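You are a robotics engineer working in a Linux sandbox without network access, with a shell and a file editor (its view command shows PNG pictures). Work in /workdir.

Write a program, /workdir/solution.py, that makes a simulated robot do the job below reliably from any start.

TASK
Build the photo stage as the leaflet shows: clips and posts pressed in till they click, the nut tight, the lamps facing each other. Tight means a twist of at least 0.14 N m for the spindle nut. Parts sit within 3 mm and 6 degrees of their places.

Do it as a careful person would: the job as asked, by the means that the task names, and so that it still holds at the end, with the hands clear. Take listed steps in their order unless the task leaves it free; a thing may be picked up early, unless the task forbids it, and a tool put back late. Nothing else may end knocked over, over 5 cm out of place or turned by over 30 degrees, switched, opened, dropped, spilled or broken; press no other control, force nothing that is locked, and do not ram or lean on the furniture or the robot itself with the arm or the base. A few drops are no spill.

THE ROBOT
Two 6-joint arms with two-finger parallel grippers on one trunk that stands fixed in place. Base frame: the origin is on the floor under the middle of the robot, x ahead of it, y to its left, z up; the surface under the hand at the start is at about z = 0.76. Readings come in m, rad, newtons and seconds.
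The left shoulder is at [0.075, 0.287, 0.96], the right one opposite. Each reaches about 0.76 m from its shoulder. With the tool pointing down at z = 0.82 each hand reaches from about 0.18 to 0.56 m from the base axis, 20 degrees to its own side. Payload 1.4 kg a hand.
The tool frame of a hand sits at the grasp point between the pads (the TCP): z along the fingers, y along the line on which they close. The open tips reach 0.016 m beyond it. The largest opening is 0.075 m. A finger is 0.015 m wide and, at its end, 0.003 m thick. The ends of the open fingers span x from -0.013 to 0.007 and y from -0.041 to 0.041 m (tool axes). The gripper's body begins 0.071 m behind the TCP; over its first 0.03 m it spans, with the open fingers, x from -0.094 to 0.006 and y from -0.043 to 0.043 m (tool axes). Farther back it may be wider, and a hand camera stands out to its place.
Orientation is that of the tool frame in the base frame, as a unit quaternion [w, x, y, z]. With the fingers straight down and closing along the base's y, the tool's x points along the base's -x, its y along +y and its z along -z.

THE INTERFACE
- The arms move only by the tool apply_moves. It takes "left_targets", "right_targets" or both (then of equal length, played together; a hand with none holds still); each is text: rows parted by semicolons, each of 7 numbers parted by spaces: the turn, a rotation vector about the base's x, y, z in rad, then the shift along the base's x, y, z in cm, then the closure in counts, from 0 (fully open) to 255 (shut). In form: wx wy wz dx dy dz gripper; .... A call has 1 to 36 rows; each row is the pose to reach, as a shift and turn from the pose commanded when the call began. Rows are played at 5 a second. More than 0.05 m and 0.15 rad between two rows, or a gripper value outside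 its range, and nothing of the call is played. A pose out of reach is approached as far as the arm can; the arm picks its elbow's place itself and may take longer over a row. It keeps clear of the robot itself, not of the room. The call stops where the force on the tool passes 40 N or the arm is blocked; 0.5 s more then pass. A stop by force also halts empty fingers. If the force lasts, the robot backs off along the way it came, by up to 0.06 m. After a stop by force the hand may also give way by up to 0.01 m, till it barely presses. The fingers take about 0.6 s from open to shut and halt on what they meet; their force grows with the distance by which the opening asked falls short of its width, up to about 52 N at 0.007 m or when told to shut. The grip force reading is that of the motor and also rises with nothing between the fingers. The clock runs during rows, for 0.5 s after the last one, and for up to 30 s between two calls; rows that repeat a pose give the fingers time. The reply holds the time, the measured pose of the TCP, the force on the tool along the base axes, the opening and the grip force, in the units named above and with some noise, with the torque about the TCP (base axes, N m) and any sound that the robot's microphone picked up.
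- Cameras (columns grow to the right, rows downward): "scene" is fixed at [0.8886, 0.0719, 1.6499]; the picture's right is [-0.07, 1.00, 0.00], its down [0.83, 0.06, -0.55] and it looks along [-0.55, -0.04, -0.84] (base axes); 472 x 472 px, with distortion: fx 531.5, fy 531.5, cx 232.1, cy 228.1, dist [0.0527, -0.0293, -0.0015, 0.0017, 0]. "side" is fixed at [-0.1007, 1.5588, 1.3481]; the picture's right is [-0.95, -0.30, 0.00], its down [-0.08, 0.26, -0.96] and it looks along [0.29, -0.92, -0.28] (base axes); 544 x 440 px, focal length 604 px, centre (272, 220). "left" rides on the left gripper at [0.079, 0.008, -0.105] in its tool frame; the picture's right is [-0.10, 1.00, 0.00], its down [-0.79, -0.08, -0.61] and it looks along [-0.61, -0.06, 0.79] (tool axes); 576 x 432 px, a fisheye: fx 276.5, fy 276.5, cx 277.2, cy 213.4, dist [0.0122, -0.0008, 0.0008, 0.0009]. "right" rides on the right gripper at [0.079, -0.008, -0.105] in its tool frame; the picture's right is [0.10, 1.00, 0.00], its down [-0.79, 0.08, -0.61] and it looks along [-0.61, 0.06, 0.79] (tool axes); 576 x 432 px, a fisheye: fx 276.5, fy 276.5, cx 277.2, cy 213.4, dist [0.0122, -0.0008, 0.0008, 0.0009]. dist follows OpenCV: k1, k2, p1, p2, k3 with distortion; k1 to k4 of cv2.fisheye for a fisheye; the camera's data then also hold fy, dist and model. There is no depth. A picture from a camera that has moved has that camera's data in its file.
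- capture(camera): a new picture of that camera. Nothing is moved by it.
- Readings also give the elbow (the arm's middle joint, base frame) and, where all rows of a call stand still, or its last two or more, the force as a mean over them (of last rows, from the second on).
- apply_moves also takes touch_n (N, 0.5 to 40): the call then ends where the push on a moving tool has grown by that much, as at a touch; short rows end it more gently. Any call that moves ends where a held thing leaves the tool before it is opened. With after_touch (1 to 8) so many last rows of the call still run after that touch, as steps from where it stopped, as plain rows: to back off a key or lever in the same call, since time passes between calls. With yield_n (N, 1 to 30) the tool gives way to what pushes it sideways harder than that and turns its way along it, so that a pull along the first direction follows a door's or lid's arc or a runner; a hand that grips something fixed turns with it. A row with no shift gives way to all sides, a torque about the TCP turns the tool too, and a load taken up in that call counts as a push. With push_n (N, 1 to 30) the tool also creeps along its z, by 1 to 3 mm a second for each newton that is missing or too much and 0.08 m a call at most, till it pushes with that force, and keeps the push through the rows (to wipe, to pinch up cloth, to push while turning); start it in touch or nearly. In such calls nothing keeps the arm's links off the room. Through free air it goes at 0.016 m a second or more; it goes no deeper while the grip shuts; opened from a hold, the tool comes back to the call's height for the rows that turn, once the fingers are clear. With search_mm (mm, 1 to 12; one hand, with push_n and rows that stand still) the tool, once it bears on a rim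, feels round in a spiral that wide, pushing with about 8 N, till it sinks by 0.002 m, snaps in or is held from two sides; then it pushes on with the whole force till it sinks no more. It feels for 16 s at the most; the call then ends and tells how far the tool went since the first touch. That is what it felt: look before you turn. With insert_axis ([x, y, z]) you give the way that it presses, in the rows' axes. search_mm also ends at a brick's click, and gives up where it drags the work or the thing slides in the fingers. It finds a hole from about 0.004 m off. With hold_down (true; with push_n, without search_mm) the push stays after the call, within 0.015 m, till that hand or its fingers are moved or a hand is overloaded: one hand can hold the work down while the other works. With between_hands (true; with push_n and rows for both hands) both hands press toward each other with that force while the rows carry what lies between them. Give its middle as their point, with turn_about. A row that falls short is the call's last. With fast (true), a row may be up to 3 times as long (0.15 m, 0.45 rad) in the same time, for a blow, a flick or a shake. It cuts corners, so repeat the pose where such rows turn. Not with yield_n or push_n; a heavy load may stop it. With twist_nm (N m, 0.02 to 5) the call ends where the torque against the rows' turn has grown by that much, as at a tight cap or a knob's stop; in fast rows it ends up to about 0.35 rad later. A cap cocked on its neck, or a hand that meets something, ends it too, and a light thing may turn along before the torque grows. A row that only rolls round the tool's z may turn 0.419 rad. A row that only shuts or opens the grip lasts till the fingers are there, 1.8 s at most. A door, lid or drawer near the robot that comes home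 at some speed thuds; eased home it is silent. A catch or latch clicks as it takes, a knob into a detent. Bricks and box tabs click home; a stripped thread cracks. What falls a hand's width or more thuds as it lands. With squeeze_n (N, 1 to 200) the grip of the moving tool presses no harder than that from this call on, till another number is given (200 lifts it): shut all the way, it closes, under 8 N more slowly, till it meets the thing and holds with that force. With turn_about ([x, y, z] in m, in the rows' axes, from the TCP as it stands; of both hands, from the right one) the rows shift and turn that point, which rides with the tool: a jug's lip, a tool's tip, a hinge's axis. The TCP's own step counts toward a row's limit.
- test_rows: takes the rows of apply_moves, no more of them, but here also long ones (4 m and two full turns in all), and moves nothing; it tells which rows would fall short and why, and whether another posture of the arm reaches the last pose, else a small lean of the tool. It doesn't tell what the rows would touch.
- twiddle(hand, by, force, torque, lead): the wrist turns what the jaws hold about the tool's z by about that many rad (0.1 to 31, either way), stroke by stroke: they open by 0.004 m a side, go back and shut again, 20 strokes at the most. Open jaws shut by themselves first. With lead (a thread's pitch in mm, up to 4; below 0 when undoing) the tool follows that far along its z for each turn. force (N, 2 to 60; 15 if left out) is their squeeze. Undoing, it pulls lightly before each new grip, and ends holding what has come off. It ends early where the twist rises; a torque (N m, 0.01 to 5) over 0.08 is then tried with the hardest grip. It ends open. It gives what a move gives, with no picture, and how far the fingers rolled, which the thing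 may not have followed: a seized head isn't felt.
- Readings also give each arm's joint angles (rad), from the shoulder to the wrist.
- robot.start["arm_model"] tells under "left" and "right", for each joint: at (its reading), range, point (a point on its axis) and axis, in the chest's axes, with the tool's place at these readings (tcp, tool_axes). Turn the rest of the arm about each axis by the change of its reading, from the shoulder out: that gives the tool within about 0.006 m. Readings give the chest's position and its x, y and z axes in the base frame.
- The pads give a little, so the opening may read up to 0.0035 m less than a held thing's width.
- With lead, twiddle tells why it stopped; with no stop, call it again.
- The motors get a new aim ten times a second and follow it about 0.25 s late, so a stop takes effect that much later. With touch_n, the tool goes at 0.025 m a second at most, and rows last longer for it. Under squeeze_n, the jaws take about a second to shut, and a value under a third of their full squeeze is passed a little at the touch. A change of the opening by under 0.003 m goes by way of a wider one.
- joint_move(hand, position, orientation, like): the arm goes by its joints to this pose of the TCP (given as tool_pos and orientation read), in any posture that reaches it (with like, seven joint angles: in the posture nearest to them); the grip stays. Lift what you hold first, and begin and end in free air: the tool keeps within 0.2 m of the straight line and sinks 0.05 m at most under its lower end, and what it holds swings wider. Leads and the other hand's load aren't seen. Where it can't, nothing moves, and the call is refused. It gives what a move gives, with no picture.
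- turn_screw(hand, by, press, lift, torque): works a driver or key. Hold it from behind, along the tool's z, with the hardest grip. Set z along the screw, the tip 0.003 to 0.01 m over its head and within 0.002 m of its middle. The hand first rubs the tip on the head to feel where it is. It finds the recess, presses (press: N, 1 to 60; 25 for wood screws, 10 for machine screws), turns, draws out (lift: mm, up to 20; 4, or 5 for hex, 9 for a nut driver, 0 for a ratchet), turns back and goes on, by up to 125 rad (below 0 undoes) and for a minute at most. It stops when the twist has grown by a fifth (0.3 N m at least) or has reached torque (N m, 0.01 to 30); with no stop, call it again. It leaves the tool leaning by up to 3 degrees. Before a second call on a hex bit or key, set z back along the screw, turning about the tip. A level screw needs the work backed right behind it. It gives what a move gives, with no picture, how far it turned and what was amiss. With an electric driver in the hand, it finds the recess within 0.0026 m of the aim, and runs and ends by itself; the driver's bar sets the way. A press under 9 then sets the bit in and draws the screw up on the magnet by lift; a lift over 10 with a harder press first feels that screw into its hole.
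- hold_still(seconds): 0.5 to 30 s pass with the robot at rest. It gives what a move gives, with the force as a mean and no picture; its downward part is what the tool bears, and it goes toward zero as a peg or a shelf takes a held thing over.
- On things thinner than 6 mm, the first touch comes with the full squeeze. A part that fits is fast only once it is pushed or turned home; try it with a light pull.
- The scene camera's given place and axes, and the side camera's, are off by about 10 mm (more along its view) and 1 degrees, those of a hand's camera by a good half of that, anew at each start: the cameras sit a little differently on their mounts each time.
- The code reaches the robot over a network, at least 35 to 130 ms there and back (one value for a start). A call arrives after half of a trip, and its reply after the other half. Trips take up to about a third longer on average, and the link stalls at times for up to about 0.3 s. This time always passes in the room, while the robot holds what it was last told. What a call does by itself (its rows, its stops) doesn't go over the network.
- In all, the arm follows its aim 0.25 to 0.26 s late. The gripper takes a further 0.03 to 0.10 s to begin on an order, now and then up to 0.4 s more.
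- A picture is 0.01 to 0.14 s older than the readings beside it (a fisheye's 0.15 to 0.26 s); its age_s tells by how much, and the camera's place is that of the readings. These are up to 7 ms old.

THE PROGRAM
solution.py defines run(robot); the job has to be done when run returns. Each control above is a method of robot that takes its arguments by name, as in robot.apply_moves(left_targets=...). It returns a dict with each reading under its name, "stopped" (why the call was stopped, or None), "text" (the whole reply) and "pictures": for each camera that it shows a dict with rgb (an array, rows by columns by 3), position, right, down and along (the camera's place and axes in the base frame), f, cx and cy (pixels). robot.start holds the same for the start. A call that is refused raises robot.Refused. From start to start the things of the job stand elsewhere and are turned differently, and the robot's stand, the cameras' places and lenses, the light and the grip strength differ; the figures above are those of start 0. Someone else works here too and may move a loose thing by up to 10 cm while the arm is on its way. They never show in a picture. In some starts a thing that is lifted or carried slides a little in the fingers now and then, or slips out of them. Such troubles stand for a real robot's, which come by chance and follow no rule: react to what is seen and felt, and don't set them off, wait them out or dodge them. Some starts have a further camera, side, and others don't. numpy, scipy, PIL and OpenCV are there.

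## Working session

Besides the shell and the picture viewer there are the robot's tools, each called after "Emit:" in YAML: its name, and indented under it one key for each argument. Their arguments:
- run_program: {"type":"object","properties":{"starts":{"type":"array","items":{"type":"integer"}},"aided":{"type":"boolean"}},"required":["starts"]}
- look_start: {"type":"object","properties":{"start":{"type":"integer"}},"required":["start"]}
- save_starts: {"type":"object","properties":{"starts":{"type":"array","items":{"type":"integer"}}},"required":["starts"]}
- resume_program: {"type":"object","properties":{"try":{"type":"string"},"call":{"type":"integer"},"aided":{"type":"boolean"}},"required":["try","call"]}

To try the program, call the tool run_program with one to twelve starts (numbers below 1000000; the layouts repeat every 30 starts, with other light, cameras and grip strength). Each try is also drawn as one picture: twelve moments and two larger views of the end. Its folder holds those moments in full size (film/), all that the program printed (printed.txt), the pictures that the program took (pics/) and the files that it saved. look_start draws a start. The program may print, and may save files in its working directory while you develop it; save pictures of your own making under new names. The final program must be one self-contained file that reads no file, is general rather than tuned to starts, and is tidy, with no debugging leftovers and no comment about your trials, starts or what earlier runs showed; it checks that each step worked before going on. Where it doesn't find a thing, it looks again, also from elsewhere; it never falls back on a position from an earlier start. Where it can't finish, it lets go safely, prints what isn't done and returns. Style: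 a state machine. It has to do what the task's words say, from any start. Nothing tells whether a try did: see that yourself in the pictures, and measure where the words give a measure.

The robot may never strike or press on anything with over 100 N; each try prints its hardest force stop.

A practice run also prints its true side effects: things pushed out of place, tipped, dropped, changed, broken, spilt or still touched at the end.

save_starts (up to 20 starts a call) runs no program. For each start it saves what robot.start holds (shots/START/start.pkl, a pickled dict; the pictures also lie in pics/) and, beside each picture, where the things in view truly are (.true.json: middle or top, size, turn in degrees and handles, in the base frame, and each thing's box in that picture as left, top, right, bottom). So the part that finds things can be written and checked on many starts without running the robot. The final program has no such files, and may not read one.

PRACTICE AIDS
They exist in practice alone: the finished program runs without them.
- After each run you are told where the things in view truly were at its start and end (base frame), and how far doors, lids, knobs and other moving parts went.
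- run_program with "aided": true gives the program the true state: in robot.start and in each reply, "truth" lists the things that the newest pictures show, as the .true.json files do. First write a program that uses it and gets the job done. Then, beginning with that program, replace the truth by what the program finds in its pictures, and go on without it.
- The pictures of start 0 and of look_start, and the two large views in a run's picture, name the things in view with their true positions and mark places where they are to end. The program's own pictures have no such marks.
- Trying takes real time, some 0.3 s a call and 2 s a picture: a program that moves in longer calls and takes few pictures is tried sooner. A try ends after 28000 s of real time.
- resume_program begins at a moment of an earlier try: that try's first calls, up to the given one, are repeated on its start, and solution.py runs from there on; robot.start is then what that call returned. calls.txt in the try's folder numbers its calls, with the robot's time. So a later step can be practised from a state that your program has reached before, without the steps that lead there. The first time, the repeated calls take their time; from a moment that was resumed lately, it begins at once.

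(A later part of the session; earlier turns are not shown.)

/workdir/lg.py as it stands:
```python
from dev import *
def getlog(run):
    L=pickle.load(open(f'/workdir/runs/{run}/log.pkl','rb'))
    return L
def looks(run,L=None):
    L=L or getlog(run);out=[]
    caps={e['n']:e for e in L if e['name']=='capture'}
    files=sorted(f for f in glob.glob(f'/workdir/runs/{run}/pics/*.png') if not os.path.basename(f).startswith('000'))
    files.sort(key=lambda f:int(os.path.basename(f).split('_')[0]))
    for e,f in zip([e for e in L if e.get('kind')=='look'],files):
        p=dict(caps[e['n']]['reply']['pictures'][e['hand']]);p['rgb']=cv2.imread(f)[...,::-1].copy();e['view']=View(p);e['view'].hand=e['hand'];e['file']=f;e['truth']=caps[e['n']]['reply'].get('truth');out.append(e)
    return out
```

```bash
cd /workdir && cat src/search.py
```

```text
# ---------------------------------------------------------------- finding the kit and its parts

# kind: (paint, height of its patch, radius of the patch's hole, radius of the patch)
PATCHES = {'ring': ('blue', 0.009, 0.0121, 0.0235), 'platter': ('white', 0.005, 0, 0.06), 'nut': ('brass', 0.008, 0, 0.013),
           'plinth': ('red', 0.02, 0, 0.027), 'clip': ('yellow', 0.012, 0, 0.015), 'orange': ('orange', 0.005, 0, 0.022),
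           'blue': ('blue', 0.005, 0, 0.022)}
# kind: (height of its outline, half its length, half its width)
OBLONGS = {'lamp': (0.034, 0.018, 0.023), 'post': (0.008, 0.04, 0.007)}
# where the racks hold things, in the board's frame (mm, degrees)
RACKED = {'post': ((112, -172, 2.5, 0), (112, -208, 2.5, 0)), 'orange': ((35, -261, 0, 90),), 'blue': ((35, -197, 0, 90),),
          'backdrop': ((55, 293, 0, 0),)}
# the least score at which a guess is believed, in the order in which the kinds are looked for
LEAST = {'backdrop': 0.7, 'post': 0.4, 'orange': 0.75, 'blue': 0.75, 'platter': 0.55, 'plinth': 0.85, 'ring': 0.5,
         'clip': 0.8, 'nut': 0.7, 'lamp': 0.55, 'base': 0.4, 'board': 0.2}
# by how much more a guess has to score for the search to end
SURE = 1.25
# the turns that leave a lamp's outer box as it is, no turn first
FLIPS = [pose(R, KINDS['lamp'].middle - R @ KINDS['lamp'].middle)
         for R in (rz(a * np.pi) @ ry(b * np.pi / 2) for a in range(2) for b in range(4))]
# places to look at, in the board's frame
SURVEY = ((-0.1, 0.1, 0), (-0.08, 0.27, 0), (0.12, 0.24, 0), (-0.1, -0.1, 0), (-0.08, -0.28, 0), (0.12, -0.22, 0))


class Finder(Surveyor):
    """Finds the kit and its parts in pictures."""

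    def standing(self, but=None):
        return [(t.solids, self.world.pose(t)) for t in self.world.things
                if t.found and t is not but and t.parent not in HANDS]

    def bearers(self):
        return [(t.solids, self.world.pose(t)) for t in self.world.things
                if t.found and (t in (self.base, self.board) or t.parent is self.base and t.name == 'platter')]

    def occupied(self, kind, T):
        middle = apply(T, kind.middle)
        return any(s.depth(apply(inv(self.world.pose(t)), middle)) < 0.004
                   for t in self.world.things if t.found and t.kind.holds and (t.parent is None or t.kind is kind)
                   for s in t.solids)

    def find_board(self, views):
        ground, kind = Ground(views, WHOLE_TABLE, cell=0.005), self.board.kind
        others, guesses = self.standing(self.board), []
        for point, yaw, _ in ground.peaks(ground.racks(), 2, 0.04):
            T = pose(rz(yaw), np.r_[point[:2], BOARD])
            some = zip(*(best_views(views, apply(T, s.middle), others, 3) for s in kind.solids[1:4]))
            some = [view for three in some for view in three]
            slid = [Guess(kind, T @ pose(None, (0, y, 0)), spread(0.1, 1.5, 4, 0.5)) for y in np.arange(-3, 4) * 0.008]
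            guesses += [likeliest(slid, some, others)] if some else []
        best = max(guesses, key=lambda guess: guess.score, default=None)
        if best is not None and best.score > LEAST['board']:
            self.world.put(self.board, None, best.T, spread(0.1, 0.3, 1.5, 0.5))

    def in_nest(self, thing, views, seats):
        """Guesses at a thing in the racks' places and in some seats."""
        racks = [self.world.pose(self.board) @ pose(rz(np.radians(yaw)), np.array([x, y, z]) / 1000)
                 for x, y, z, yaw in RACKED.get(thing.name, ())]
        others, cov = self.standing(thing), spread(0.7 if thing.name == 'post' else 2.5, 1, 2.2, 0.7)
        nests = [(T, best_views(views, apply(T, thing.kind.middle), others, 5)) for T in racks + list(seats)]
        return [likeliest([Guess(thing.kind, T, cov)], some, others) for T, some in nests if some]

    def lying_at(self, thing, views, point, yaws=None):
        """The best guess at a thing that lies about a point: in its usual ways, else in any."""
        kind, others, best = thing.kind, self.standing(thing), []
        some = best_views(views, point + 0.012 * UP, others, 5)
        usual = 1 if thing.name in ('lamp', 'plinth') else len(kind.rests)
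        for rests, handicap in ((kind.rests[:usual], 0.0), (kind.rests[usual:], 0.07)):
            if some and rests and not any(guess.score > SURE * LEAST[thing.name] for guess in best):
                guesses = []
                for rest in rests:
                    period = 2 * np.pi / (len(kind.turns) if abs(rest[2, 2]) > 0.9 else 1)
                    for yaw in np.arange(0, period - 0.01, np.pi / 6) if yaws is None else yaws:
                        cov = about(spread(5, 9 if yaws is None else 6, 2.5, 3), -rz(yaw) @ rest[:3, :3] @ kind.middle)
                        guesses.append(Guess(kind, pose(rz(yaw), point) @ rest, cov, handicap))
                flat = likeliest(guesses, some, others)
                cov = about(spread(14, 6, 2, 3), -flat.T[:3, :3] @ kind.middle)
                best += [flat, likeliest([Guess(kind, flat.T, cov, handicap + 0.02)], some, others)]
        best = max(best, key=lambda guess: guess.score, default=None)
        return self.faces_told(best, others) if best and kind.marks else best

    @staticmethod
    def faces_told(guess, others):
        """A guess at a lamp, turned the way round that its marks show, or else upright."""
        def odd(flip):
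            return (guess.T @ flip)[2, 2] < 0.7

        kind, views = guess.kind, [view for view, _ in guess.fits]
        flip = max(FLIPS, key=lambda flip: np.mean([kind.marking(view, T @ flip, others) for view, T in guess.fits])
                   - 0.3 * odd(flip))
        cov = about(spread(2, 2, 1, 1), -(guess.T @ flip)[:3, :3] @ kind.middle)
        return likeliest([Guess(kind, guess.T @ flip, cov, 0.04 * odd(flip))], views, others)

    def on_table(self, thing, views, area, wanted):
        """Guesses at a thing that lies somewhere in an area, until so many are sure. One far from the board,
        or in one picture alone, is likelier to be something else."""
        world, ground, guesses = self.world, Ground(views, area, self.bearers()), []
        if thing.name in OBLONGS:
            votes = ground.oblongs(OBLONGS[thing.name][0], OBLONGS[thing.name][1:])
        elif thing.name in PATCHES:
            votes = ground.spots(*PATCHES[thing.name])
        else:
            return []
        taken = [(apply(world.pose(t), t.kind.middle), min(0.8 * t.kind.size, 0.02)) for t in world.things
                 if t.found and t.kind.holds]
        for point, yaw, _ in ground.peaks(votes, 7 if thing.name in OBLONGS else 4, 0.025, taken):
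            sure = [apply(guess.T, guess.kind.middle) for guess in guesses if guess.score > SURE * LEAST[thing.name]]
            if len(sure) < wanted and all(np.linalg.norm(point[:2] - other[:2]) > 0.02 for other in sure):
                guess = self.lying_at(thing, views, point, yaw + np.arange(4) * np.pi / 2 if thing.name in OBLONGS else None)
                if guess:
                    beyond = np.abs(apply(inv(self.board.T), point)[:2]) - (0.16, 0.32)
                    guess.handicap += max(np.linalg.norm(np.maximum(beyond, 0)) - 0.11, 0) + 0.06 * (len(guess.fits) < 2)
                    guesses.append(guess)
        return guesses

    def settle(self, thing, guess):
        """Notes a thing as found; one that lies about flat on a level ground is taken to lie just so."""
        kind, T, cov = thing.kind, guess.T, guess.cov + spread(0.5, 1, 1.5, 1)
        for rest, turn in itertools.product(kind.rests, kind.turns):
            up = guess.T[:3, :3] @ (rest @ turn)[2, :3]
            R = rot(np.cross(up, UP)) @ guess.T[:3, :3]
            flat = pose(R, apply(guess.T, kind.middle) - R @ kind.middle)
            if up[2] > np.cos(0.07):
                points = apply(flat, kind.skin)
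                floor = floor_at(self.bearers(), points[:, :2])
                clear = points[:, 2].min() - floor.max()
                if abs(clear) < 0.004 and np.mean(floor > floor.max() - 0.001) > 0.8:
                    T, cov = shifted(flat, -clear * UP), spread(0.4, 2, 2, 0.5)
                break
        self.world.put(thing, None, T, cov)
        thing.votes = 0.0

    def find(self, name, views, area, seats=(), leniency=1.0):
        """Looks for the missing things of one kind, first where they belong and then in an area."""
        missing = [t for t in self.world.things if t.name == name and not t.found]
        for search in (lambda: self.in_nest(missing[0], views, seats),
                       lambda: self.on_table(missing[0], views, area, len(missing))):
            for guess in sorted(search() if missing else [], key=lambda guess: -guess.score):
                if missing and guess.score > leniency * LEAST[name] and not self.occupied(guess.kind, guess.T):
                    self.settle(missing.pop(0), guess)

    def find_all(self, views=(), seats=(), leniency=1.0, scatter=0.0):
        """Looks over the whole kit, for the board and for all that is missing."""
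        places = SURVEY + scatter * self.chance.uniform(-1, 1, (len(SURVEY), 3)) * [1, 1, 0]
        middle = self.board.T if self.board.found else shifted(self.base.T, (BOARD - BASE_TOP) * UP)
        views = [*views, *self.survey(apply(middle, places))]
        self.find_board(views)
        if not self.board.found:
            raise Trouble('the board is not to be seen')
        for name in LEAST:
            self.find(name, views, WHOLE_TABLE, [T for kind, T in seats if kind == name], leniency)

    def seek(self, thing, seat):
        """Looks for a thing around where it was last, then all over the table, again and again."""
        last = apply(thing.T, thing.kind.middle)
        if last[2] > TABLE - 0.02:
            turns = self.chance.uniform(0, 2) + np.arange(3) * 2.1
            views = list(self.survey([np.r_[last[:2], BOARD] + 0.08 * rz(turn)[:, 0] for turn in turns]))
            self.find(thing.name, views, (last[:2] - 0.14, last[:2] + 0.14), [seat])
        for leniency in (1.0, 0.8):
            if not thing.found:
                self.find_all((), [(thing.name, seat)], leniency, 0.06)
        if not thing.found:
            raise Trouble('the %s is not to be found' % thing.name)

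    def observe(self, view, thing, move=None):
        """Takes in a thing from a picture if it shows there; by the spread move, if it clearly fits better so."""
        def shows(match):
            return match.quality >= 0.5 and match.count >= 20 and match.score > 0.63 * LEAST[thing.name]

        match = self.world.match(view, thing)
        if move is not None:
            other = self.world.match(view, thing, move=move)
            if shows(other) and other.beats(match, 1.1, 0.04):
                self.world.loosen(thing, move)
                match = other
        if shows(match):
            self.world.believe(view, thing, match)
            if thing.kind.marks and self.mistaken(view, thing):
                raise Trouble('the lamp is not the way round that it seemed')
        return shows(match)

    def mistaken(self, view, thing):
        """Sums up, picture by picture, which way round a bare lamp's marks show it; turns it so once that is clear."""
        if any(t.parent is thing or t.parent in HANDS for t in self.world.things if t is not thing):
            return False
        self.place(view)
        T, others = self.world.pose(thing), self.standing(thing)
        marks = np.array([thing.kind.marking(view, T @ flip, others) for flip in FLIPS])
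        thing.votes = np.maximum(0.8 * thing.votes + marks - marks[0], -1)
        if thing.votes.max() < 0.9:
            return False
        flip = FLIPS[thing.votes.argmax()]
        thing.T, thing.votes = thing.T @ flip, 0.0
        if thing.parent in HANDS:
            self.grasp = self.grasp.turned(inv(flip))
        return True
```

```bash
cd /workdir && cat src/survey.py src/body.py
```

```text
# ---------------------------------------------------------------- getting one's bearings

class Surveyor(Body):
    """Learns the arms' errors from pictures of the base."""

    def __init__(self, robot):
        super().__init__(robot)
        self.base, self.board = self.world.add('base'), self.world.add('board')
        self.shots, self.grasp = [], None

    def calibrate_mount(self, hand):
        for lean, y in ((1.0, 0.25), (1.2, 0.4), (0.8, 0.15), (1.4, 0.3)):
            self.travel_to(hand, tool_pose([0.42, y * SIDE[hand], 1.1], 0, lean))
            if self.world.check_mount(self.look(hand)):
                return

    def sight_base(self, view, searching):
        """Takes in the base from a picture; searching, also where it is far from where it was thought to be."""
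        world, base, cam = self.world, self.base, self.world.camera(view.hand)
        matches = [world.match(view, base)] if base.found else []
        if searching and not any(m.quality > 0.75 for m in matches):
            for T in base_guesses(view, cam):
                guess = fit(view, cam, base.solids, T, spread(2, 1, 3, 5), world.bodies(base))
                if guess.quality > 0.6 and not base.found:
                    world.put(base, None, pose(rz(heading_of(guess.T)), np.r_[guess.T[:2, 3], BASE_TOP]),
                              spread(0.05, 10, 50, 0.3))
                if guess.quality > 0.6:
                    matches.append(world.match(view, base, guess.T))
        best = max(matches, key=lambda m: m.quality, default=None)
        if best is None or best.quality < 0.6 or best.count < 60:
            return False
        world.believe(view, base, best)
        return True

    def shoot(self, hand):
        """A picture that is kept, with the arm's state, to be gone over again."""
        view = self.look(hand)
        self.shots.append((view, {h: copy.copy(arm) for h, arm in self.arms.items()}))
        return view

    def overlook(self, hand, target, near=0.28):
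        """Goes high over a place, to look down on it as steeply as may be; tells whether it could."""
        room = Room(self.world, hand, other=False)
        views = [(unit(target - (T @ MOUNTS[hand])[:3, 3])[2] + 0.1 * abs(q[5]), q)
                 for q, T in viewpoints(self.world, hand, target, near, near + 0.09, self.chance, 500, (-0.1, 0.7))
                 if T[2, 3] > 0.95]
        for _, q in sorted(views, key=lambda view: view[0]):
            if room.clearance(q, OPENING, far=0.05) > 0.04:
                self.park(OTHER[hand])
                self.travel(hand, q, OPENING)
                return True
        return False

    def find_base(self, hand):
        """Looks down on the table here and there until the base shows."""
        places = [np.array([x, y, BASE_TOP]) for x, y in ((0.47, 0.1), (0.47, -0.05), (0.47, 0.25), (0.35, 0.1),
                                                          (0.58, 0.1), (0.45, -0.2), (0.4, 0.35))]
        for place in [self.base.T[:3, 3]] * self.base.found + places:
            if self.overlook(hand, place, 0.33) and self.sight_base(self.shoot(hand), True):
                return
        raise Trouble('the base is not to be seen')

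    def calibrate(self, hand, count=7):
        """Looks at the base from postures that lie far apart."""
        self.find_base(hand)
        room, middle = Room(self.world, hand), self.base.T[:3, 3]
        choices = [q for q, T in viewpoints(self.world, hand, middle, 0.24, 0.36, self.chance, 400)
                   if T[2, 3] > 0.94 and T[0, 3] < middle[0] + 0.03 and room.clearance(q, OPENING, far=0.05) > 0.04]
        tried, taken, scale = [self.arms[hand].q], 1, np.array([2, 1.5, 1.5, 1, 1, 0.5])
        while taken < count and len(tried) < 2 * count and choices:
            tried.append(choices.pop(cdist(choices * scale, tried * scale).min(1).argmax()))
            self.travel(hand, tried[-1])
            taken += self.sight_base(self.shoot(hand), True)
        if taken < 4:
            raise Trouble('too few pictures of the base')

    def review(self):
        """Goes over the kept pictures again, now that the errors are roughly known."""
        world, now = self.world, dict(self.arms)
        for hand in HANDS:
            k = np.delete(world.k[hand], MOUNT)
            world.P[k], world.P[:, k] = 0, 0
            world.P[k, k] = (np.delete(ARM_SPREAD, MOUNT) * 0.7) ** 2
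        world.put(self.base, None, self.base.T, spread(0.05, 1, 5, 0.3))
        for searching in (True, False):
            for view, arms in self.shots:
                self.arms.update(arms)
                world.age()
                self.sight_base(view, searching)
                self.place(view)
        self.arms.update(now)
        world.age()

    def survey(self, places):
        """Yields pictures from over some places, each while its hand is still there: the nearer hand, if it can."""
        for place in sorted(places, key=lambda place: place[1]):
            for hand in sorted(HANDS, key=lambda hand: np.linalg.norm(shoulder(hand) - place)):
                if self.overlook(hand, place):
                    view = self.look(hand)
                    self.sight_base(view, False)
                    self.place(view)
                    yield view
                    break


# ---------------------------------------------------------------- moving and looking

class Lost(Trouble):
    """A part is not where it was thought to be."""


class Bumped(Trouble):
    """A hand has met something on its way."""


def park_pose(hand):
    return tool_pose([0.28, 0.47 * SIDE[hand], 1.05], 0.6 * SIDE[hand], 0.4)


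class Body:
    """The robot with what it knows: free moves, exact moves and pictures."""

    def __init__(self, robot):
        self.robot = robot
        self.arms = {hand: Arm(robot, hand) for hand in HANDS}
        for hand in HANDS:
            self.arms[hand].mate = self.arms[OTHER[hand]]
        self.world = World(self.arms)
        self.chance = np.random.default_rng(0)
        self.berth = 0.025

    def load(self, hand):
        return next((t for t in self.world.things if t.found and t.parent == hand), None)

    def lost(self, thing, how):
        """Forgets a thing but for where it was last, and gives the trouble to raise."""
        self.world.put(thing, None, self.world.pose(thing), spread(30, 30, 50, 50))
        thing.found = False
        return Lost('the %s %s' % (thing.name, how))

    def check_hold(self, hand):
        if self.load(hand) and self.arms[hand].width < EMPTY:
            raise self.lost(self.load(hand), 'has left the %s hand' % hand)

    def joints_for(self, hand, T):
        q = self.world.joints_for(hand, T)
        if leeway(q) < -0.04:
            raise Trouble('out of reach of the %s hand' % hand)
        return q

    def travel(self, hand, q, width=None, polite=True):
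        """Goes to joint angles by a free way, and opens to a width: at the end, if there is little room at the start.
        Politely, the other hand first makes room."""
        arm, room = self.arms[hand], Room(self.world, hand)
        early = width and room.clearance(arm.q, width) > min(0.015, room.clearance(arm.q, arm.width) - 0.001)
        if polite:
            self.make_room(hand, [q])
        for _ in range(3):
            goals = self.way_to(hand, q, max(arm.width, width if early else 0), polite)
            done = arm.follow(goals, counts(width) if early else None)
            self.world.age()
            self.check_hold(hand)
            if done:
                self.check_arrival(hand, goals)
                break
            self.back_off(hand)
        if gap(forward(hand, arm.q), forward(hand, q))[0] > 0.025:
            raise Trouble('the %s hand was stopped on its way' % hand)
        if width and not early:
            arm.open_to(width)

    def way_to(self, hand, q, width, polite):
        """The joint angles, row by row, of a free way that slows down at its corners."""
        start = self.arms[hand].q
        way = Room(self.world, hand).route(start, q, width, self.berth)
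        if way is None and polite:
            self.park(OTHER[hand])
            way = Room(self.world, hand).route(start, q, width, self.berth)
        if way is None:
            raise Trouble('no free way for the %s hand' % hand)
        goals = []
        for a, b in zip(way, way[1:]):
            n = int(np.abs((b - a) * [0.5, 0.5, 0.45, 0.25, 0.2, 0.2]).max() / 0.026) + 2
            goals += [a + (b - a) * (0.5 - 0.5 * np.cos(np.pi * (i + 1) / n)) for i in range(n)]
        return goals

    def check_arrival(self, hand, goals):
        """Takes any strain off an arm that has gone through these goals; if it was held up, it goes back along them."""
        arm = self.arms[hand]
        if np.abs(arm.strain).max() < 0.02:
            return
        force = np.linalg.norm(arm.reply[hand + '_wrist_force'])
        arm.ease()
        away = np.array([np.dot(gap(forward(hand, q), forward(hand, arm.q)), (1, 0.1)) for q in goals])
        if force > 7 or away[-1] > 0.02:
            back = [goals[k] for k in range(away.argmin(), -1, -1) if away[k] < 0.07]
            arm.follow([arm.q] + back)
            self.berth = min(self.berth + 0.01, 0.045)
            raise Bumped('the %s hand has met something on its way' % hand)

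    def back_off(self, hand):
        """Takes a short step to where there is most room."""
        arm, room = self.arms[hand], Room(self.world, hand)
        steps = [q for q in arm.q + 0.07 * (self.chance.normal(0, 1, (80, 6)) + 0.5 * RAISE) if leeway(q) > 0]
        margin = min(room.clearance(arm.q, arm.width), 0.01) - 0.001
        for q in sorted(steps, key=lambda q: -room.clearance(q, arm.width, far=0.1))[:5]:
            if room.all_along(arm.q, q, lambda q: room.clearance(q, arm.width) >= margin):
                arm.follow(list(np.linspace(arm.q, q, 5)[1:]))
                break

    def travel_to(self, hand, T, width=None, polite=True):
        self.travel(hand, self.joints_for(hand, T), width, polite)

    def travel_over(self, hand, T, least):
        """Goes to some way over a pose, and by a little more where the arm is long enough."""
        heights = [h for h in least + np.array([0.018, 0.012, 0.006])
                   if leeway(self.world.joints_for(hand, shifted(T, h * UP))) > 0.03]
        self.travel_to(hand, shifted(T, max(heights, default=least) * UP))

    def park(self, hand):
        if gap(self.world.tool(hand), park_pose(hand))[0] > 0.05:
            self.travel_to(hand, park_pose(hand), polite=False)

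    def make_room(self, hand, postures):
        """Parks the other hand if it is near any of these postures."""
        room = Room(self.world, hand)
        if any(arms_gap(room.balls(hand, q, self.world.rough_tool(hand, q), OPENING, room.load), room.other) < 0.035
               for q in postures):
            self.park(OTHER[hand])

    def glide(self, hand, T, step=0.012):
        """Moves a tool along a straight line."""
        start = self.world.tool(hand)
        far, turn = gap(start, T)
        n = int(max(far / step, turn / 0.06)) + 2
        done = self.arms[hand].follow([self.joints_for(hand, between(start, T, 0.5 - 0.5 * np.cos(np.pi * (i + 1) / n)))
                                       for i in range(n)])
        self.world.age()
        self.check_hold(hand)
        return done

    def reach(self, hand, T, within=0.0018):
        """Glides to a pose, and aims beyond it by a miss that keeps coming back; gives the miss that is left."""
        beyond = miss = np.zeros(3)
        for _ in range(5):
            self.glide(hand, shifted(T, beyond), 0.008)
            last, miss = miss, self.miss(hand, T, (0, 0, 0.008))[3:]
            if np.linalg.norm(miss) < within or np.abs(self.arms[hand].strain * STIFFNESS).max() > 2.0:
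                break
            if unit(last) @ unit(miss) > 0.6:
                beyond = np.clip(beyond + 0.8 * miss, -0.006, 0.006)
        return np.linalg.norm(miss)

    def touch_down(self, hand, T):
        """Lowers a hand to T, where it or its load is to meet what lies under it."""
        for beyond in (0.002, 0.005):
            self.glide(hand, shifted(T, -beyond * UP), 0.006)
            if self.miss(hand, T, (0, 0, 0.012))[5] > -0.0008:
                break

    def lift(self, hand, height):
        """Raises a tool straight up, by less where the arm is too short."""
        T = self.world.tool(hand)
        for h in np.arange(height, 0.004, -0.005):
            if leeway(self.world.joints_for(hand, shifted(T, h * UP))) > -0.02:
                return self.glide(hand, shifted(T, h * UP), 0.009)
        return self.dip(hand, -height)

    def miss(self, hand, T, point):
        """The nudge that would take a tool to the pose T, about a point that rides with it."""
        return offset(T @ pose(None, point), self.world.tool(hand) @ pose(None, point))

    def slopes(self, hand, point, q=None):
        q = (self.arms[hand].q if q is None else q) + self.world.errors[hand][OFFSETS]
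        return jacobian(hand, q, apply(forward(hand, q), point))

    def foresee(self, hand, T, point):
        """The miss and the slopes that there will be once the shoulder has dipped a point to its height in T."""
        world, q = self.world, self.arms[hand].q.copy()
        start = inv(world.rough_tool(hand, q)) @ world.tool(hand) @ pose(None, point)
        for _ in range(3):
            e, J = offset(T @ pose(None, point), world.rough_tool(hand, q) @ start), self.slopes(hand, point, q)
            q[1] += e[5] / J[5, 1]
        return e, J

    def line_up(self, hand, T, point, within, turn_matters=True):
        """Sets the other joints so that a dip of the shoulder brings the tool to T; gives the miss that is left."""
        arm = self.arms[hand]
        weights = 1 / np.array([0.025, 0.025, 0.012 if turn_matters else 0.2, within, within, within])
        arm.ease()
        for attempt in range(10):
            e, J = self.foresee(hand, T, point)
            if np.linalg.norm(e * weights) < 1.1 + 0.08 * attempt or attempt == 9:
                break
            choices = []
            for joints in itertools.product((0, 1), (1,), (0, 1), (0, 1), (0, 1), (0, 1)):
                k, dq = np.flatnonzero(joints), np.zeros(6)
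                dq[k] = np.linalg.lstsq((J * weights[:, None])[:, k], e * weights, rcond=None)[0]
                cost = np.linalg.norm((J @ dq - e) * weights) + np.dot(joints, [0.7, 0, 1.0, 0.25, 0.15, 0.1])
                choices += [(cost, dq, np.array(joints, bool) & (np.arange(6) != 1))] if len(k) > 1 else []
            _, dq, joints = min(choices, key=lambda choice: choice[0])
            sinks = -(J[5] * joints) @ dq
            if sinks > 0.002 and -self.miss(hand, T, point)[5] - sinks < 0.009:
                arm.dip(sinks / J[5, 1], 0.01)
            arm.swing(arm.q + dq, joints)
            self.check_hold(hand)
        self.world.age()
        return np.linalg.norm(e[3:])

    def dip(self, hand, depth, point=(0, 0, 0)):
        """Lowers a point on the shoulder's arc (or raises it, for a depth below zero)."""
        lever = -self.slopes(hand, point)[5, 1]
        done = self.arms[hand].dip(depth / lever, 0.003 / lever)
        self.check_hold(hand)
        return done

    def push(self, hand, point, force, travel=0.0, wiggle=0.0, rows=5):
        """Presses a point down with a force and along some way, while the wrist may wiggle it."""
        arm, J, T = self.arms[hand], self.slopes(hand, point), self.world.tool(hand)
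        ends = [self.world.joints_for(hand, shifted(T, -d * UP)) for d in (0, max(travel, 0.001))]
        way = np.zeros(6) if ends[0] is None or ends[1] is None else (ends[1] - ends[0]) / max(travel, 0.001)
        ahead, back = arm.band(arm.q)
        goal = arm.q + np.where(way > 0, ahead, -back) * np.minimum(np.abs(way), 1) - J[5] * force / STIFFNESS
        aims = []
        for i in range(1, rows + 1):
            phase, fade = i * np.pi / 3, min(1, i / 2, (rows - i) / 3)
            shake = wiggle * fade * np.array([0, 0, 0, 0.02 * np.cos(phase), 0.016 * np.sin(phase), 0.016 * np.cos(phase / 2)])
            aims.append(arm.aim + (goal - arm.aim) * min(1, i / 3) + way * travel * min(1, i / (rows - 1)) + shake)
        done = arm.send(aims)
        self.check_hold(hand)
        return done

    def look(self, hand):
        """A picture from a hand at rest, with where its camera and both hands were."""
        arm = self.arms[hand]
        for _ in range(4):
            before = arm.q
            arm.rest(1)
            if np.abs(arm.q - before).max() < 0.0025:
                break
        self.world.age()
        self.check_hold(hand)
        view = View(self.robot.capture(camera=hand)['pictures'][hand])
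        view.hand = hand
        self.place(view)
        return view

    def place(self, view):
        view.cam, view.hands = self.world.camera(view.hand), self.world.bodies()[:2]
        view.free = uncovered(view)
```

```bash
cd /workdir && cat tv.sh; W=220 ./tv.sh 017_start54 40 90 | cut -c1-220 | tail -70
```

```text
#!/bin/bash
# tv.sh RUN n0 n1 [pattern to drop]
awk -v a=$2 -v b=$3 '$1>=a && $1<=b' /workdir/runs/$1/trace.txt | grep -v "${4:-match\|look \|park\|== \(planning\|choosing\)\|bother\|fault\|examine}" | sed 's/(left,\[[^]]*\],/(L,/; s/(right,\[[^]]*\],/(R,/; s/,\[[-0-9. ]*\])/)/; s/ off deg//; s/  */ /g; s/strain \[0. 0. 0. 0. 0. 0.\]//; s/wall.*//' | cut -c1-${W:-170}
41 85 [41] way_to (R,0.0751,True) -> ([0.3352 0.8521 0.7893 1.1692 0.5668 0.7769],[0.335 0.8494 0.7952 1.1689 0.5602 0.7259],[0.3346 0.8448 0.8047 1.1684 0.5495 0.6428],[0.3342 0.8387 0.8177 1.1676 0.535 0.5304],[0.3336 
44 92 [44] way_to (R,0.0751,True) -> ([ 0.3287 0.7436 1.0239 1.1476 0.308 -1.2177],[ 0.3346 0.7443 1.0222 1.1496 0.2994 -1.1806],[ 0.3443 0.7453 1.0195 1.1531 0.2852 -1.1195],[ 0.3576 0.7468 1.0157 1.1578 0.2657 -1.0353]
48 102 [48] way_to (R,0.0751,True) -> ([ 0.7843 0.8006 0.8794 1.3194 -0.359 1.6646],[ 0.7841 0.7935 0.8905 1.3103 -0.3586 1.6215],[ 0.7838 0.7819 0.9087 1.2953 -0.358 1.551 ],[ 0.7835 0.7661 0.9335 1.2749 -0.3571 1.4546]
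52 110 [52] way_to (R,0.0751,True) -> ([ 0.7729 0.4203 1.4774 0.8229 -0.3369 -0.6736],[ 0.7709 0.4359 1.4505 0.8356 -0.3368 -0.6839],[ 0.7677 0.461 1.407 0.8559 -0.3367 -0.7006],[ 0.7635 0.4945 1.3493 0.8829 -0.3364 -0.7
55 115 [31] calibrate (right) -> None 
55 115 == surveying None 
55 115 [55] find_board ((view#12,view#15,view#19,view#22,view#25,view#28)) -> None 
55 115 [55] way_to (R,0.0751,True) -> ([ 0.7119 0.8364 0.7577 1.1681 -0.3277 -0.9253],[ 0.6877 0.8205 0.7791 1.1804 -0.305 -0.8506],[ 0.6495 0.7955 0.8129 1.1997 -0.2694 -0.7329],[ 0.6004 0.7633 0.8564 1.2246 -0.2235 -0.
58 122 [58] way_to (R,0.0751,True) -> ([0.3158 0.5526 1.1367 1.364 0.0488 0.3031],[0.3366 0.5237 1.1726 1.3612 0.0554 0.2773],[0.3691 0.4786 1.2285 1.357 0.0656 0.2371],[0.4101 0.4219 1.2989 1.3516 0.0785 0.1864],[0.4555
61 125 [61] way_to (R,0.0751,False) -> ([ 0.5942 0.1602 1.6252 1.3276 0.1373 -0.0445],[ 0.5803 0.1571 1.6259 1.3266 0.1362 -0.0428],[ 0.5574 0.152 1.6269 1.3249 0.1345 -0.0399],[ 0.5259 0.145 1.6283 1.3227 0.1322 -0.0359
62 131 [62] way_to (L,0.0752,True) -> ([ 0.6295 -0.1596 1.702 1.1484 0.0087 -0.0445],[ 0.6171 -0.1536 1.6975 1.1495 0.0085 -0.0439],[ 0.5967 -0.1438 1.69 1.1512 0.0081 -0.0427],[ 0.5685 -0.1302 1.6796 1.1537 0.0076 -0.04
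65 139 [65] way_to (L,0.0752,True) -> ([-0.7641 0.5207 1.1829 1.2619 -0.0176 0.0348],[-0.7375 0.5365 1.1603 1.2456 -0.0171 0.0339],[-0.6949 0.5619 1.1242 1.2196 -0.0163 0.0326],[-0.6388 0.5953 1.0765 1.1853 -0.0153 0.030
68 146 [55] find_all ((view#12,view#15,view#19,view#22,view#25,view#28)) RAISED Bumped('the left hand has met something on its way')
68 146 TROUBLE the left hand has met something on its way
68 146 == retreating None 
68 146 == regaining None 
68 146 [68] way_to (L,0.0752,True) -> ([-0.2561 0.852 0.6915 0.9858 -0.0316 0.0299],[-0.3054 0.8375 0.6609 1.0644 -0.096 0.0587],[-0.3663 0.8195 0.6232 1.1615 -0.1756 0.0942],[-0.4156 0.8049 0.5926 1.2401 -0.24 0.1229]) 
71 149 [68] find_base (left) -> None 
71 149 == surveying None 
71 149 [71] find_board (()) RAISED AttributeError("'float' object has no attribute 'astype'")
71 149 Traceback (most recent call last):
```

```bash
cd /workdir && cat qq.py; ./py qq.py 017_start54 62 71; sed -n 60,75p runs/017_start54/calls.txt | cut -c1-200; cat runs/017_start54/printed.txt | head -30
```

```text
from lg import *
np.set_printoptions(precision=3,suppress=True,linewidth=200)
L=getlog(sys.argv[1])
for e in L:
    if e.get('kind')=='send' and int(sys.argv[2])<=e['n']<=int(sys.argv[3]):
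        T=forward(e['hand'],e['q'])
        print(e['n'],e['hand'][0],'q',e['q'],'lag',(1000*(e['aim']-e['q'])).round(),'p',T[:3,3],'z',T[:3,2].round(2),'x',T[:3,0].round(2))
62 r q [-0.673 -0.124  1.689  1.236  0.046  0.115] lag [ -8. -19.   8. -21. -22.  17.] p [ 0.274 -0.467  1.042] z [ 0.29 -0.17 -0.94] x [-0.8   0.49 -0.34]
63 l q [-0.773  0.515  1.191  1.268 -0.018  0.035] lag [-10.  25. -24.  18. -16.  14.] p [0.342 0.019 0.972] z [ 0.11 -0.13 -0.99] x [-0.73  0.66 -0.17]
64 l q [-0.773  0.515  1.191  1.267 -0.018  0.035] lag [-10.  25. -24.  18. -16.  14.] p [0.342 0.019 0.972] z [ 0.11 -0.13 -0.99] x [-0.73  0.66 -0.17]
66 l q [-0.149  0.864  0.707  0.859  0.002  0.009] lag [  6.  50. -66.   6.  11.  -9.] p [0.643 0.212 0.981] z [ 0.65 -0.1  -0.76] x [-0.75  0.1  -0.65]
67 l q [-0.149  0.866  0.745  0.859  0.002  0.01 ] lag [  5.  -9. -42.  11.  14.  10.] p [0.637 0.213 0.965] z [ 0.62 -0.09 -0.78] x [-0.78  0.11 -0.62]
68 l q [-0.237  0.858  0.703  0.956 -0.007  0.019] lag [  0. -59.  42.  -1. -19.  14.] p [0.613 0.164 0.975] z [ 0.57 -0.14 -0.81] x [-0.79  0.17 -0.58]
69 l q [-0.438  0.784  0.555  1.26  -0.259  0.136] lag [ -3. -24.   6.  27. -24.  13.] p [0.505 0.038 1.039] z [ 0.34 -0.44 -0.83] x [-0.84  0.25 -0.48]
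70 l q [-0.438  0.784  0.555  1.26  -0.259  0.136] lag [ -3. -24.   6.  27. -24.  13.] p [0.505 0.038 1.039] z [ 0.34 -0.44 -0.83] x [-0.84  0.25 -0.48]
60 125.2 s apply_moves
61 125.2 s capture
62 131.3 s apply_moves
63 138.0 s apply_moves
64 138.7 s apply_moves
65 138.8 s capture
66 143.1 s apply_moves
67 144.2 s apply_moves
68 145.9 s apply_moves
69 148.4 s apply_moves
70 149.2 s apply_moves
71 149.2 s capture
looking round: the left hand has met something on its way
ceback (most recent call last):
  File "solution.py", line 3267, in run
    try: state=state()
               ~~~~~^^
  File "solution.py", line 2955, in surveying
    self.find_board(views)
    ~~~~~~~~~~~~~~~^^^^^^^
  File "solution.py", line 3181, in g
    try: r=f(self,*a,**k)
           ~^^^^^^^^^^^^^
  File "solution.py", line 2214, in find_board
    for point, yaw, _ in ground.peaks(ground.racks(), 2, 0.04):
                                      ~~~~~~~~~~~~^^
  File "solution.py", line 1249, in racks
    field, at = self.tinted('wood', 0.019), self.stencil(0.36)
                ~~~~~~~~~~~^^^^^^^^^^^^^^^
  File "solution.py", line 1207, in tinted
    return self.mean(z, lambda view, uv: view.sample(uv, tint(view, paint))).astype(np.float32)
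           ^^^^^^^^^^^^^^^^^^^^^^^^^^^^^^^^^^^^^^^^^^^^^^^^^^^^^^^^^^^^^^^^^^^^^^^^
AttributeError: 'float' object has no attribute 'astype'

undone ['bearing ring', 'platter', 'spindle nut', 'plinth', 'left clip', 'right clip', 'left post', 'right post', 'left lamp', 'right lamp', 'orange filter', 'blue filter', 'backdrop'] calls 71 t 149 wall 380
```

```bash
cd /workdir && cat src/room.py src/arm.py
```

```text
# ---------------------------------------------------------------- keeping clear

# the robot's stand, with the berth that the arms keep round it
STAND = [box('black', (-90, 183), (-450, 450), (790, 885)), box('black', (-90, 12), (-70, 70), (885, 1600))]
STAND += [Disc('black', 48, 860, 1000, (60, y)) for y in (-300, 300)]
RAISE = np.array([0, -1.0, 0, 1.0, 0, 0])


@functools.lru_cache(None)
def hand_balls(hand, width):
    """Balls (x, y, z, radius) that fill a hand, in its tool frame; the width is in mm."""
    balls = []
    for z in (16, 12, 8, 3, -3, -10, -18, -27, -37, -48, -60, -70):
        back, thick = max(-6 - (16 - z) * 0.885, -80), np.interp(z, (-70, -44, -14, 16), (27, 21, 8.5, 2.8))
        for x in np.linspace(back, 6.3, int((6.3 - back) / (6 + (16 - z) / 11)) + 1):
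            balls += [(x, s * (width / 2 + y), z, 0) for s in (-1, 1) for y in (0, thick)]
    balls += [(-83, s * (width / 2 + 9), -62, 15) for s in (-1, 1)]
    balls += [(x, y, -81, 12.5) for x in np.linspace(-85, -3, 6) for y in np.linspace(-37, 37, 6)]
    balls += [(-44, 0, z, 35) for z in (-110, -138, -166)] + [(x, 0, -116, 10) for x in range(-5, 75, 15)]
    balls.append((86, 8 * SIDE[hand], -114, 22))
    return np.array(balls) / 1000


def moved(T, balls):
    return np.c_[apply(T, balls[:, :3]), balls[:, 3]]


def balls_gap(A, B):
    return (cdist(A[:, :3], B[:, :3]) - A[:, 3:] - B[:, 3]).min()


def arms_gap(A, B):
    """The gap between the balls of two arms; the robot keeps a wide berth round its links, the last twelve balls."""
    gaps = cdist(A[:, :3], B[:, :3]) - A[:, 3:] - B[:, 3]
    return min(gaps.min(), min(gaps[-12:].min(), gaps[:, -12:].min()) - 0.042)


def arm_balls(hand, q):
    """Balls along the wrist and the forearm, then five along the upper arm."""
    P, axes, _ = chain(hand, q)
    links = [[P[4] + 0.04 * axes[4], (P[3] + P[4]) / 2], np.linspace(P[3], P[2], 6)[:-1], np.linspace(P[2], P[1], 6)[:-1]]
    return np.c_[np.concatenate(links), np.full(12, 0.036)]


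class Room:
    """What one hand has to keep clear of, as things stand now; "but" leaves things out."""

    def __init__(self, world, hand, but=(), other=True):
        self.world, self.hand = world, hand
        bodies = [(STAND, np.eye(4))]
        bodies += [(t.solids, world.pose(t)) for t in world.things if t.found and t.parent != hand and t not in but]
        self.solids = [(s, inv(T)) for solids, T in bodies for s in solids if s.thick]
        self.middles = np.array([apply(inv(T), s.middle) for s, T in self.solids])
        self.sizes = np.array([s.size for s, _ in self.solids])
        self.load = [np.pad(apply(t.T, t.kind.skin), ((0, 0), (0, 1))) for t in world.things
                     if t.found and t.parent == hand and t not in but]
        self.other = None
        if other:
            mate = world.arms[OTHER[hand]]
            self.other = self.balls(mate.hand, mate.q, world.tool(mate.hand), mate.width)

    def balls(self, hand, q, T, width, load=()):
        return np.concatenate([moved(T, b) for b in [hand_balls(hand, round(width * 1000))] + list(load)]
                              + [arm_balls(hand, q)])

    def clearance(self, q, width, T=None, far=0.03):
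        """The least gap between the hand with its load and anything else, up to far."""
        T = self.world.rough_tool(self.hand, q) if T is None else T
        balls = self.balls(self.hand, q, T, width, self.load)
        P, r = balls[:-5, :3], balls[:-5, 3]
        least = min(far, (P[:, 2] - r).min() - TABLE, balls_gap(balls[:-12], balls[-5:]))
        near = cdist(self.middles, P) - r - self.sizes[:, None] < least
        for i in np.flatnonzero(near.any(1)):
            solid, into = self.solids[i]
            least = min(least, (solid.depth(apply(into, P[near[i]])) - r[near[i]]).min())
        if self.other is not None and balls_gap(balls[::-3], self.other[::-3]) < 0.12 + far:
            least = min(least, arms_gap(balls, self.other) - 0.003)
        return least

    @staticmethod
    def all_along(a, b, test):
        """Whether a test holds all the way from some joint angles to others."""
        n = int(np.abs((b - a) * [0.6, 0.6, 0.5, 0.3, 0.25, 0.15]).sum() / 0.02) + 2
        return test(b) and all(test(a + (b - a) * i / n) for i in sorted(range(1, n), key=lambda i: -(i & -i)))

    def route(self, a, b, width, berth):
        """Corners of a free way between two sets of joint angles, or None. It may be as tight as its ends are,
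        but away from them it widens to the berth if it can."""
        ends = []
        for q in (a, b):
            room = self.clearance(q, width)
            ends.append((self.world.rough_tool(self.hand, q), min(0.8 * room, 0.02) if room > 0 else 1.3 * room - 0.001))

        def roomy(q):
            T = self.world.rough_tool(self.hand, q)
            need = min([berth] + [least + widening * np.dot(gap(T, end), (1, 0.1)) for end, least in ends])
            return self.clearance(q, width, T, berth) >= need

        for widening, tries in ((0.25, 150), (0.1, 200), (0.03, 200), (0.0, 500)):
            way = grow(a, b, lambda p, q: leeway(q) > -0.03 and self.all_along(p, q, roomy), tries)
            if way:
                return way
        return None


def grow(a, b, free, tries):
    """Grows trees of free moves from two sets of joint angles, first upward and then by chance, till they meet."""
    if free(a, b):
        return [a, b]
    trees = [[[q]] + [[q, q + i * RAISE] for i in (0.15, 0.35, 0.6) if free(q, q + i * RAISE)] for q in (a, b)]
    for first, last in sorted(itertools.product(*trees), key=lambda ends: ends[1][-1][3] + ends[0][-1][3]):
        if free(first[-1], last[-1]):
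            return first + last[::-1]
    rng = np.random.default_rng(0)
    for i in range(tries):
        tree, others = trees[i % 2], trees[1 - i % 2]
        branch = tree[rng.integers(len(tree))]
        q = branch[-1] + rng.choice([0.1, 0.2, 0.4]) * (rng.normal(0, 1, 6) + 0.4 * RAISE)
        if leeway(q) > 0.03 and free(branch[-1], q):
            tree.append(branch + [q])
            other = min(others, key=lambda way: np.abs(way[-1] - q)[:5].sum())
            if free(q, other[-1]):
                way = (tree[-1] + other[::-1])[::1 - 2 * (i % 2)]
                for k in range(len(way) - 2, 0, -1):
                    if free(way[k - 1], way[k + 1]):
                        del way[k]
                return way
    return None


def viewpoints(world, hand, target, near, far, rng, count, leans=(-0.5, 0.7), aside=0.2):
    """Joint angles and tool poses from which a hand's camera has a point in the free part of its picture."""
    out = np.arctan2(*(target - shoulder(hand))[1::-1])
    for _ in range(count):
        R = tool_pose((0, 0, 0), out + rng.uniform(-1.8, 1.8), rng.uniform(*leans))[:3, :3] @ rx(rng.uniform(-0.4, 0.4))
        ray = R @ unit([-rng.uniform(0.12, 0.36), rng.uniform(-aside, aside), 1])
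        T = pose(R, target - ray * rng.uniform(near, far) - R @ MOUNTS[hand][:3, 3])
        q = world.joints_for(hand, T, False)
        if leeway(q) > 0.08:
            yield q, T


# ---------------------------------------------------------------- driving a soft arm
# A joint moves only once its aim leads it by its friction, which grows with its load.
# Tables of friction hold the lead (rad) for turning ahead, then for turning back.

FRICTION = np.array([[7, 6, 6, 19, 16, 15.5], [7.3, 9, 8, 18, 16.5, 15.5]]) / 1000
FRICTION_PER_NM = np.array([[0, 1.9, 1.9, 3, 0, 0], [0, 2.7, 2.7, 8, 0, 0]]) / 1000
STIFFNESS = np.array([80.0, 80.0, 80.0, 10.0, 10.0, 10.0])
EASY = np.array([0.7, 0.0, 0.0, 0.6, 0.7, 0.7])
OPENING, EMPTY = 0.075, 0.0005


class Trouble(Exception):
    """A step that did not work out."""


class Arm:
    """Sends joint aims as rows, and leads each joint by as much as its friction holds it back."""

    def __init__(self, robot, hand):
        self.robot, self.hand = robot, hand
        self.friction = FRICTION.copy()
        self.grip, self.aim, self.heard, self.mate = 0, None, [], None
        self.adrift, self.crowded = True, False
        self.read(robot.start, True)

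    def band(self, q):
        return self.friction + FRICTION_PER_NM * np.abs(weight_torque(self.hand, q))

    def read(self, reply, stopped):
        """Takes in the readings; after a stop the commanded pose is only known to be near the hand."""
        hand = self.hand
        q = joints_of(hand, reply[hand + '_joint angles'])
        weights = np.r_[[0.4] * 3, [4.0] * 3][:, None]
        J = jacobian(hand, q) * weights
        miss = offset(read_pose(reply, hand), forward(hand, q)) * weights[:, 0]
        self.q = q + np.linalg.solve(J.T @ J + np.eye(6), J.T @ miss)
        if stopped:
            self.aim, self.adrift = self.q, True
        self.width = reply[hand + '_width']
        self.reply = reply
        lag, (ahead, back) = self.aim - self.q, self.band(self.q)
        self.play = np.clip(lag / np.array([0.005, 0.025, 0.02, 0.02, 0.012, 0.012]), -1, 1)
        self.strain = lag - np.clip(lag, -1.2 * back, 1.2 * ahead)
        self.load = weight_torque(hand, self.q) - STIFFNESS * self.strain

    def anchor(self):
        """Makes the commanded pose known by asking for the present one."""
        T = forward(self.hand, self.q)
        x, y, z, w = Rotation.from_matrix(T[:3, :3]).as_quat()
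        try:
            reply = self.robot.joint_move(hand=self.hand, position=T[:3, 3].tolist(), orientation=[w, x, y, z])
        except self.robot.Refused:
            return
        self.aim, self.adrift = self.q, False
        self.take_in(reply)

    def take_in(self, reply):
        """Takes in the reply to a move; tells whether that ran to its end."""
        short = [str(reply[key]) for key in reply if 'out of reach' in key]
        self.crowded |= any('other arm' in why for why in short)
        self.heard += [reply['heard']] if reply.get('heard') else []
        self.read(reply, reply['stopped'] or short)
        self.mate.read(reply, reply['stopped'])
        return not (reply['stopped'] or short)

    def send(self, aims, grip=None, **options):
        """Plays joint aims, one a row; tells whether they ran to their end."""
        if self.adrift:
            self.anchor()
        self.grip = self.grip if grip is None else grip
        steps, last = [], self.aim
        for aim in aims:
            aim = np.clip(aim, Q_LOW, Q_HIGH)
            aim[2] = max(aim[2], FORE_RISE + 0.1)
            far, turn = gap(forward(self.hand, last), forward(self.hand, aim))
            n = int(max(far / 0.04, turn / 0.13)) + 1
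            steps += [last + (aim - last) * (i + 1) / n for i in range(n)]
            last = aim
        for i in range(0, len(steps), 36):
            start = forward(self.hand, self.aim)
            rows = [offset(forward(self.hand, q), start) * [1, 1, 1, 100, 100, 100] for q in steps[i:i + 36]]
            text = ';'.join(' '.join('%.6f' % v for v in row) + ' %d' % self.grip for row in rows)
            reply = self.robot.apply_moves(**{self.hand + '_targets': text}, **options)
            self.aim = steps[i:i + 36][-1]
            if not self.take_in(reply):
                self.anchor()
                return False
        return True

    def lead(self, goals):
        """The aims that bring the joints through these angles."""
        at, aim, aims = self.q, self.aim - self.strain, []
        for goal in goals:
            moves, (ahead, back) = np.abs(goal - at) > 0.0006, self.band(goal)
            aim = np.where(moves, goal + np.where(goal > at, ahead, -back), aim)
            at = np.where(moves, goal, at)
            aims.append(aim)
        return aims

    def note_friction(self, side, joints, gain):
        """Learns from the lag at which joints have come to rest."""
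        lag = (self.aim - self.q) * (1 - 2 * side)
        self.friction[side] += gain * joints * np.clip(lag - self.band(self.q)[side], -0.008, 0.008)
        self.friction = np.clip(self.friction, FRICTION - [0.004, *[0.008] * 5], FRICTION + 0.008)

    def follow(self, goals, grip=None):
        """Goes through joint angles in free air."""
        way, aims = goals[-1] - ([self.q] + goals)[max(0, len(goals) - 5)], self.lead(goals)
        if not self.send(aims + aims[-1:], grip):
            return False
        for side in (0, 1):
            self.note_friction(side, way * (1 - 2 * side) > 0.012, 0.15)
        return True

    def easy_aim(self, q):
        """The aim at which the joints rest at q well within their friction, their play always to the same side."""
        ahead, back = self.band(q)
        return q + (ahead - back) / 2 + EASY * (ahead + back) / 2

    def ease(self):
        """Takes all strain off the joints."""
        n = 2 + int(np.abs(self.strain).max() / 0.04)
        goal = self.easy_aim(self.q)
        return self.send([self.aim + (goal - self.aim) * (i + 1) / n for i in range(n)])

    def swing(self, goal, joints):
        """Brings some joints to their goals with a short run-up, always from the same side; the others rest."""
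        goal = np.where(joints, goal, self.q)
        (ahead, back), rest = self.band(goal), self.easy_aim(goal)
        run = np.array([0.006, 0.008, 0.008, 0.012, 0.012, 0.012])
        start = np.minimum(goal - run, self.q)
        first = np.where(start < self.q, start - back, self.aim)
        aims = [first, first] + [goal + ahead - (goal - start) * s for s in (0.8, 0.35, 0.08, 0, 0)]
        if not self.send([np.where(joints, aim, rest) for aim in aims]):
            return False
        self.note_friction(0, joints, 0.25)
        return self.send([self.easy_aim(self.q)])

    def dip(self, angle, pace):
        """Turns the shoulder's pitch alone, which takes the hand down (or up) on an arc."""
        ahead, back = self.band(self.q)[:, 1]
        n = int(abs(angle) / pace) + 2
        aims = np.tile(self.aim, (n + 2, 1))
        aims[:, 1] = self.q[1] + (ahead if angle > 0 else -back) + angle * np.minimum(np.arange(n + 2) / n, 1)
        return self.send(list(aims))

    def rest(self, rows=2):
        return self.send([self.aim] * rows)

    def open_to(self, width):
        self.send([self.aim] * 2, counts(width))
        for _ in range(2):
            if self.width < width - 0.004:
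                self.rest()

    def shut(self, force):
        self.send([self.aim] * 6, 255, squeeze_n=force)
        for _ in range(3):
            width = self.width
            self.rest(1)
            if abs(self.width - width) < 0.0005:
                break

    def clicked(self):
        return any(word in sound for sound in self.heard for word in ('snap', 'click'))


def counts(width):
    return int(round(255 * np.clip(1 - width / OPENING, 0, 1)))
```

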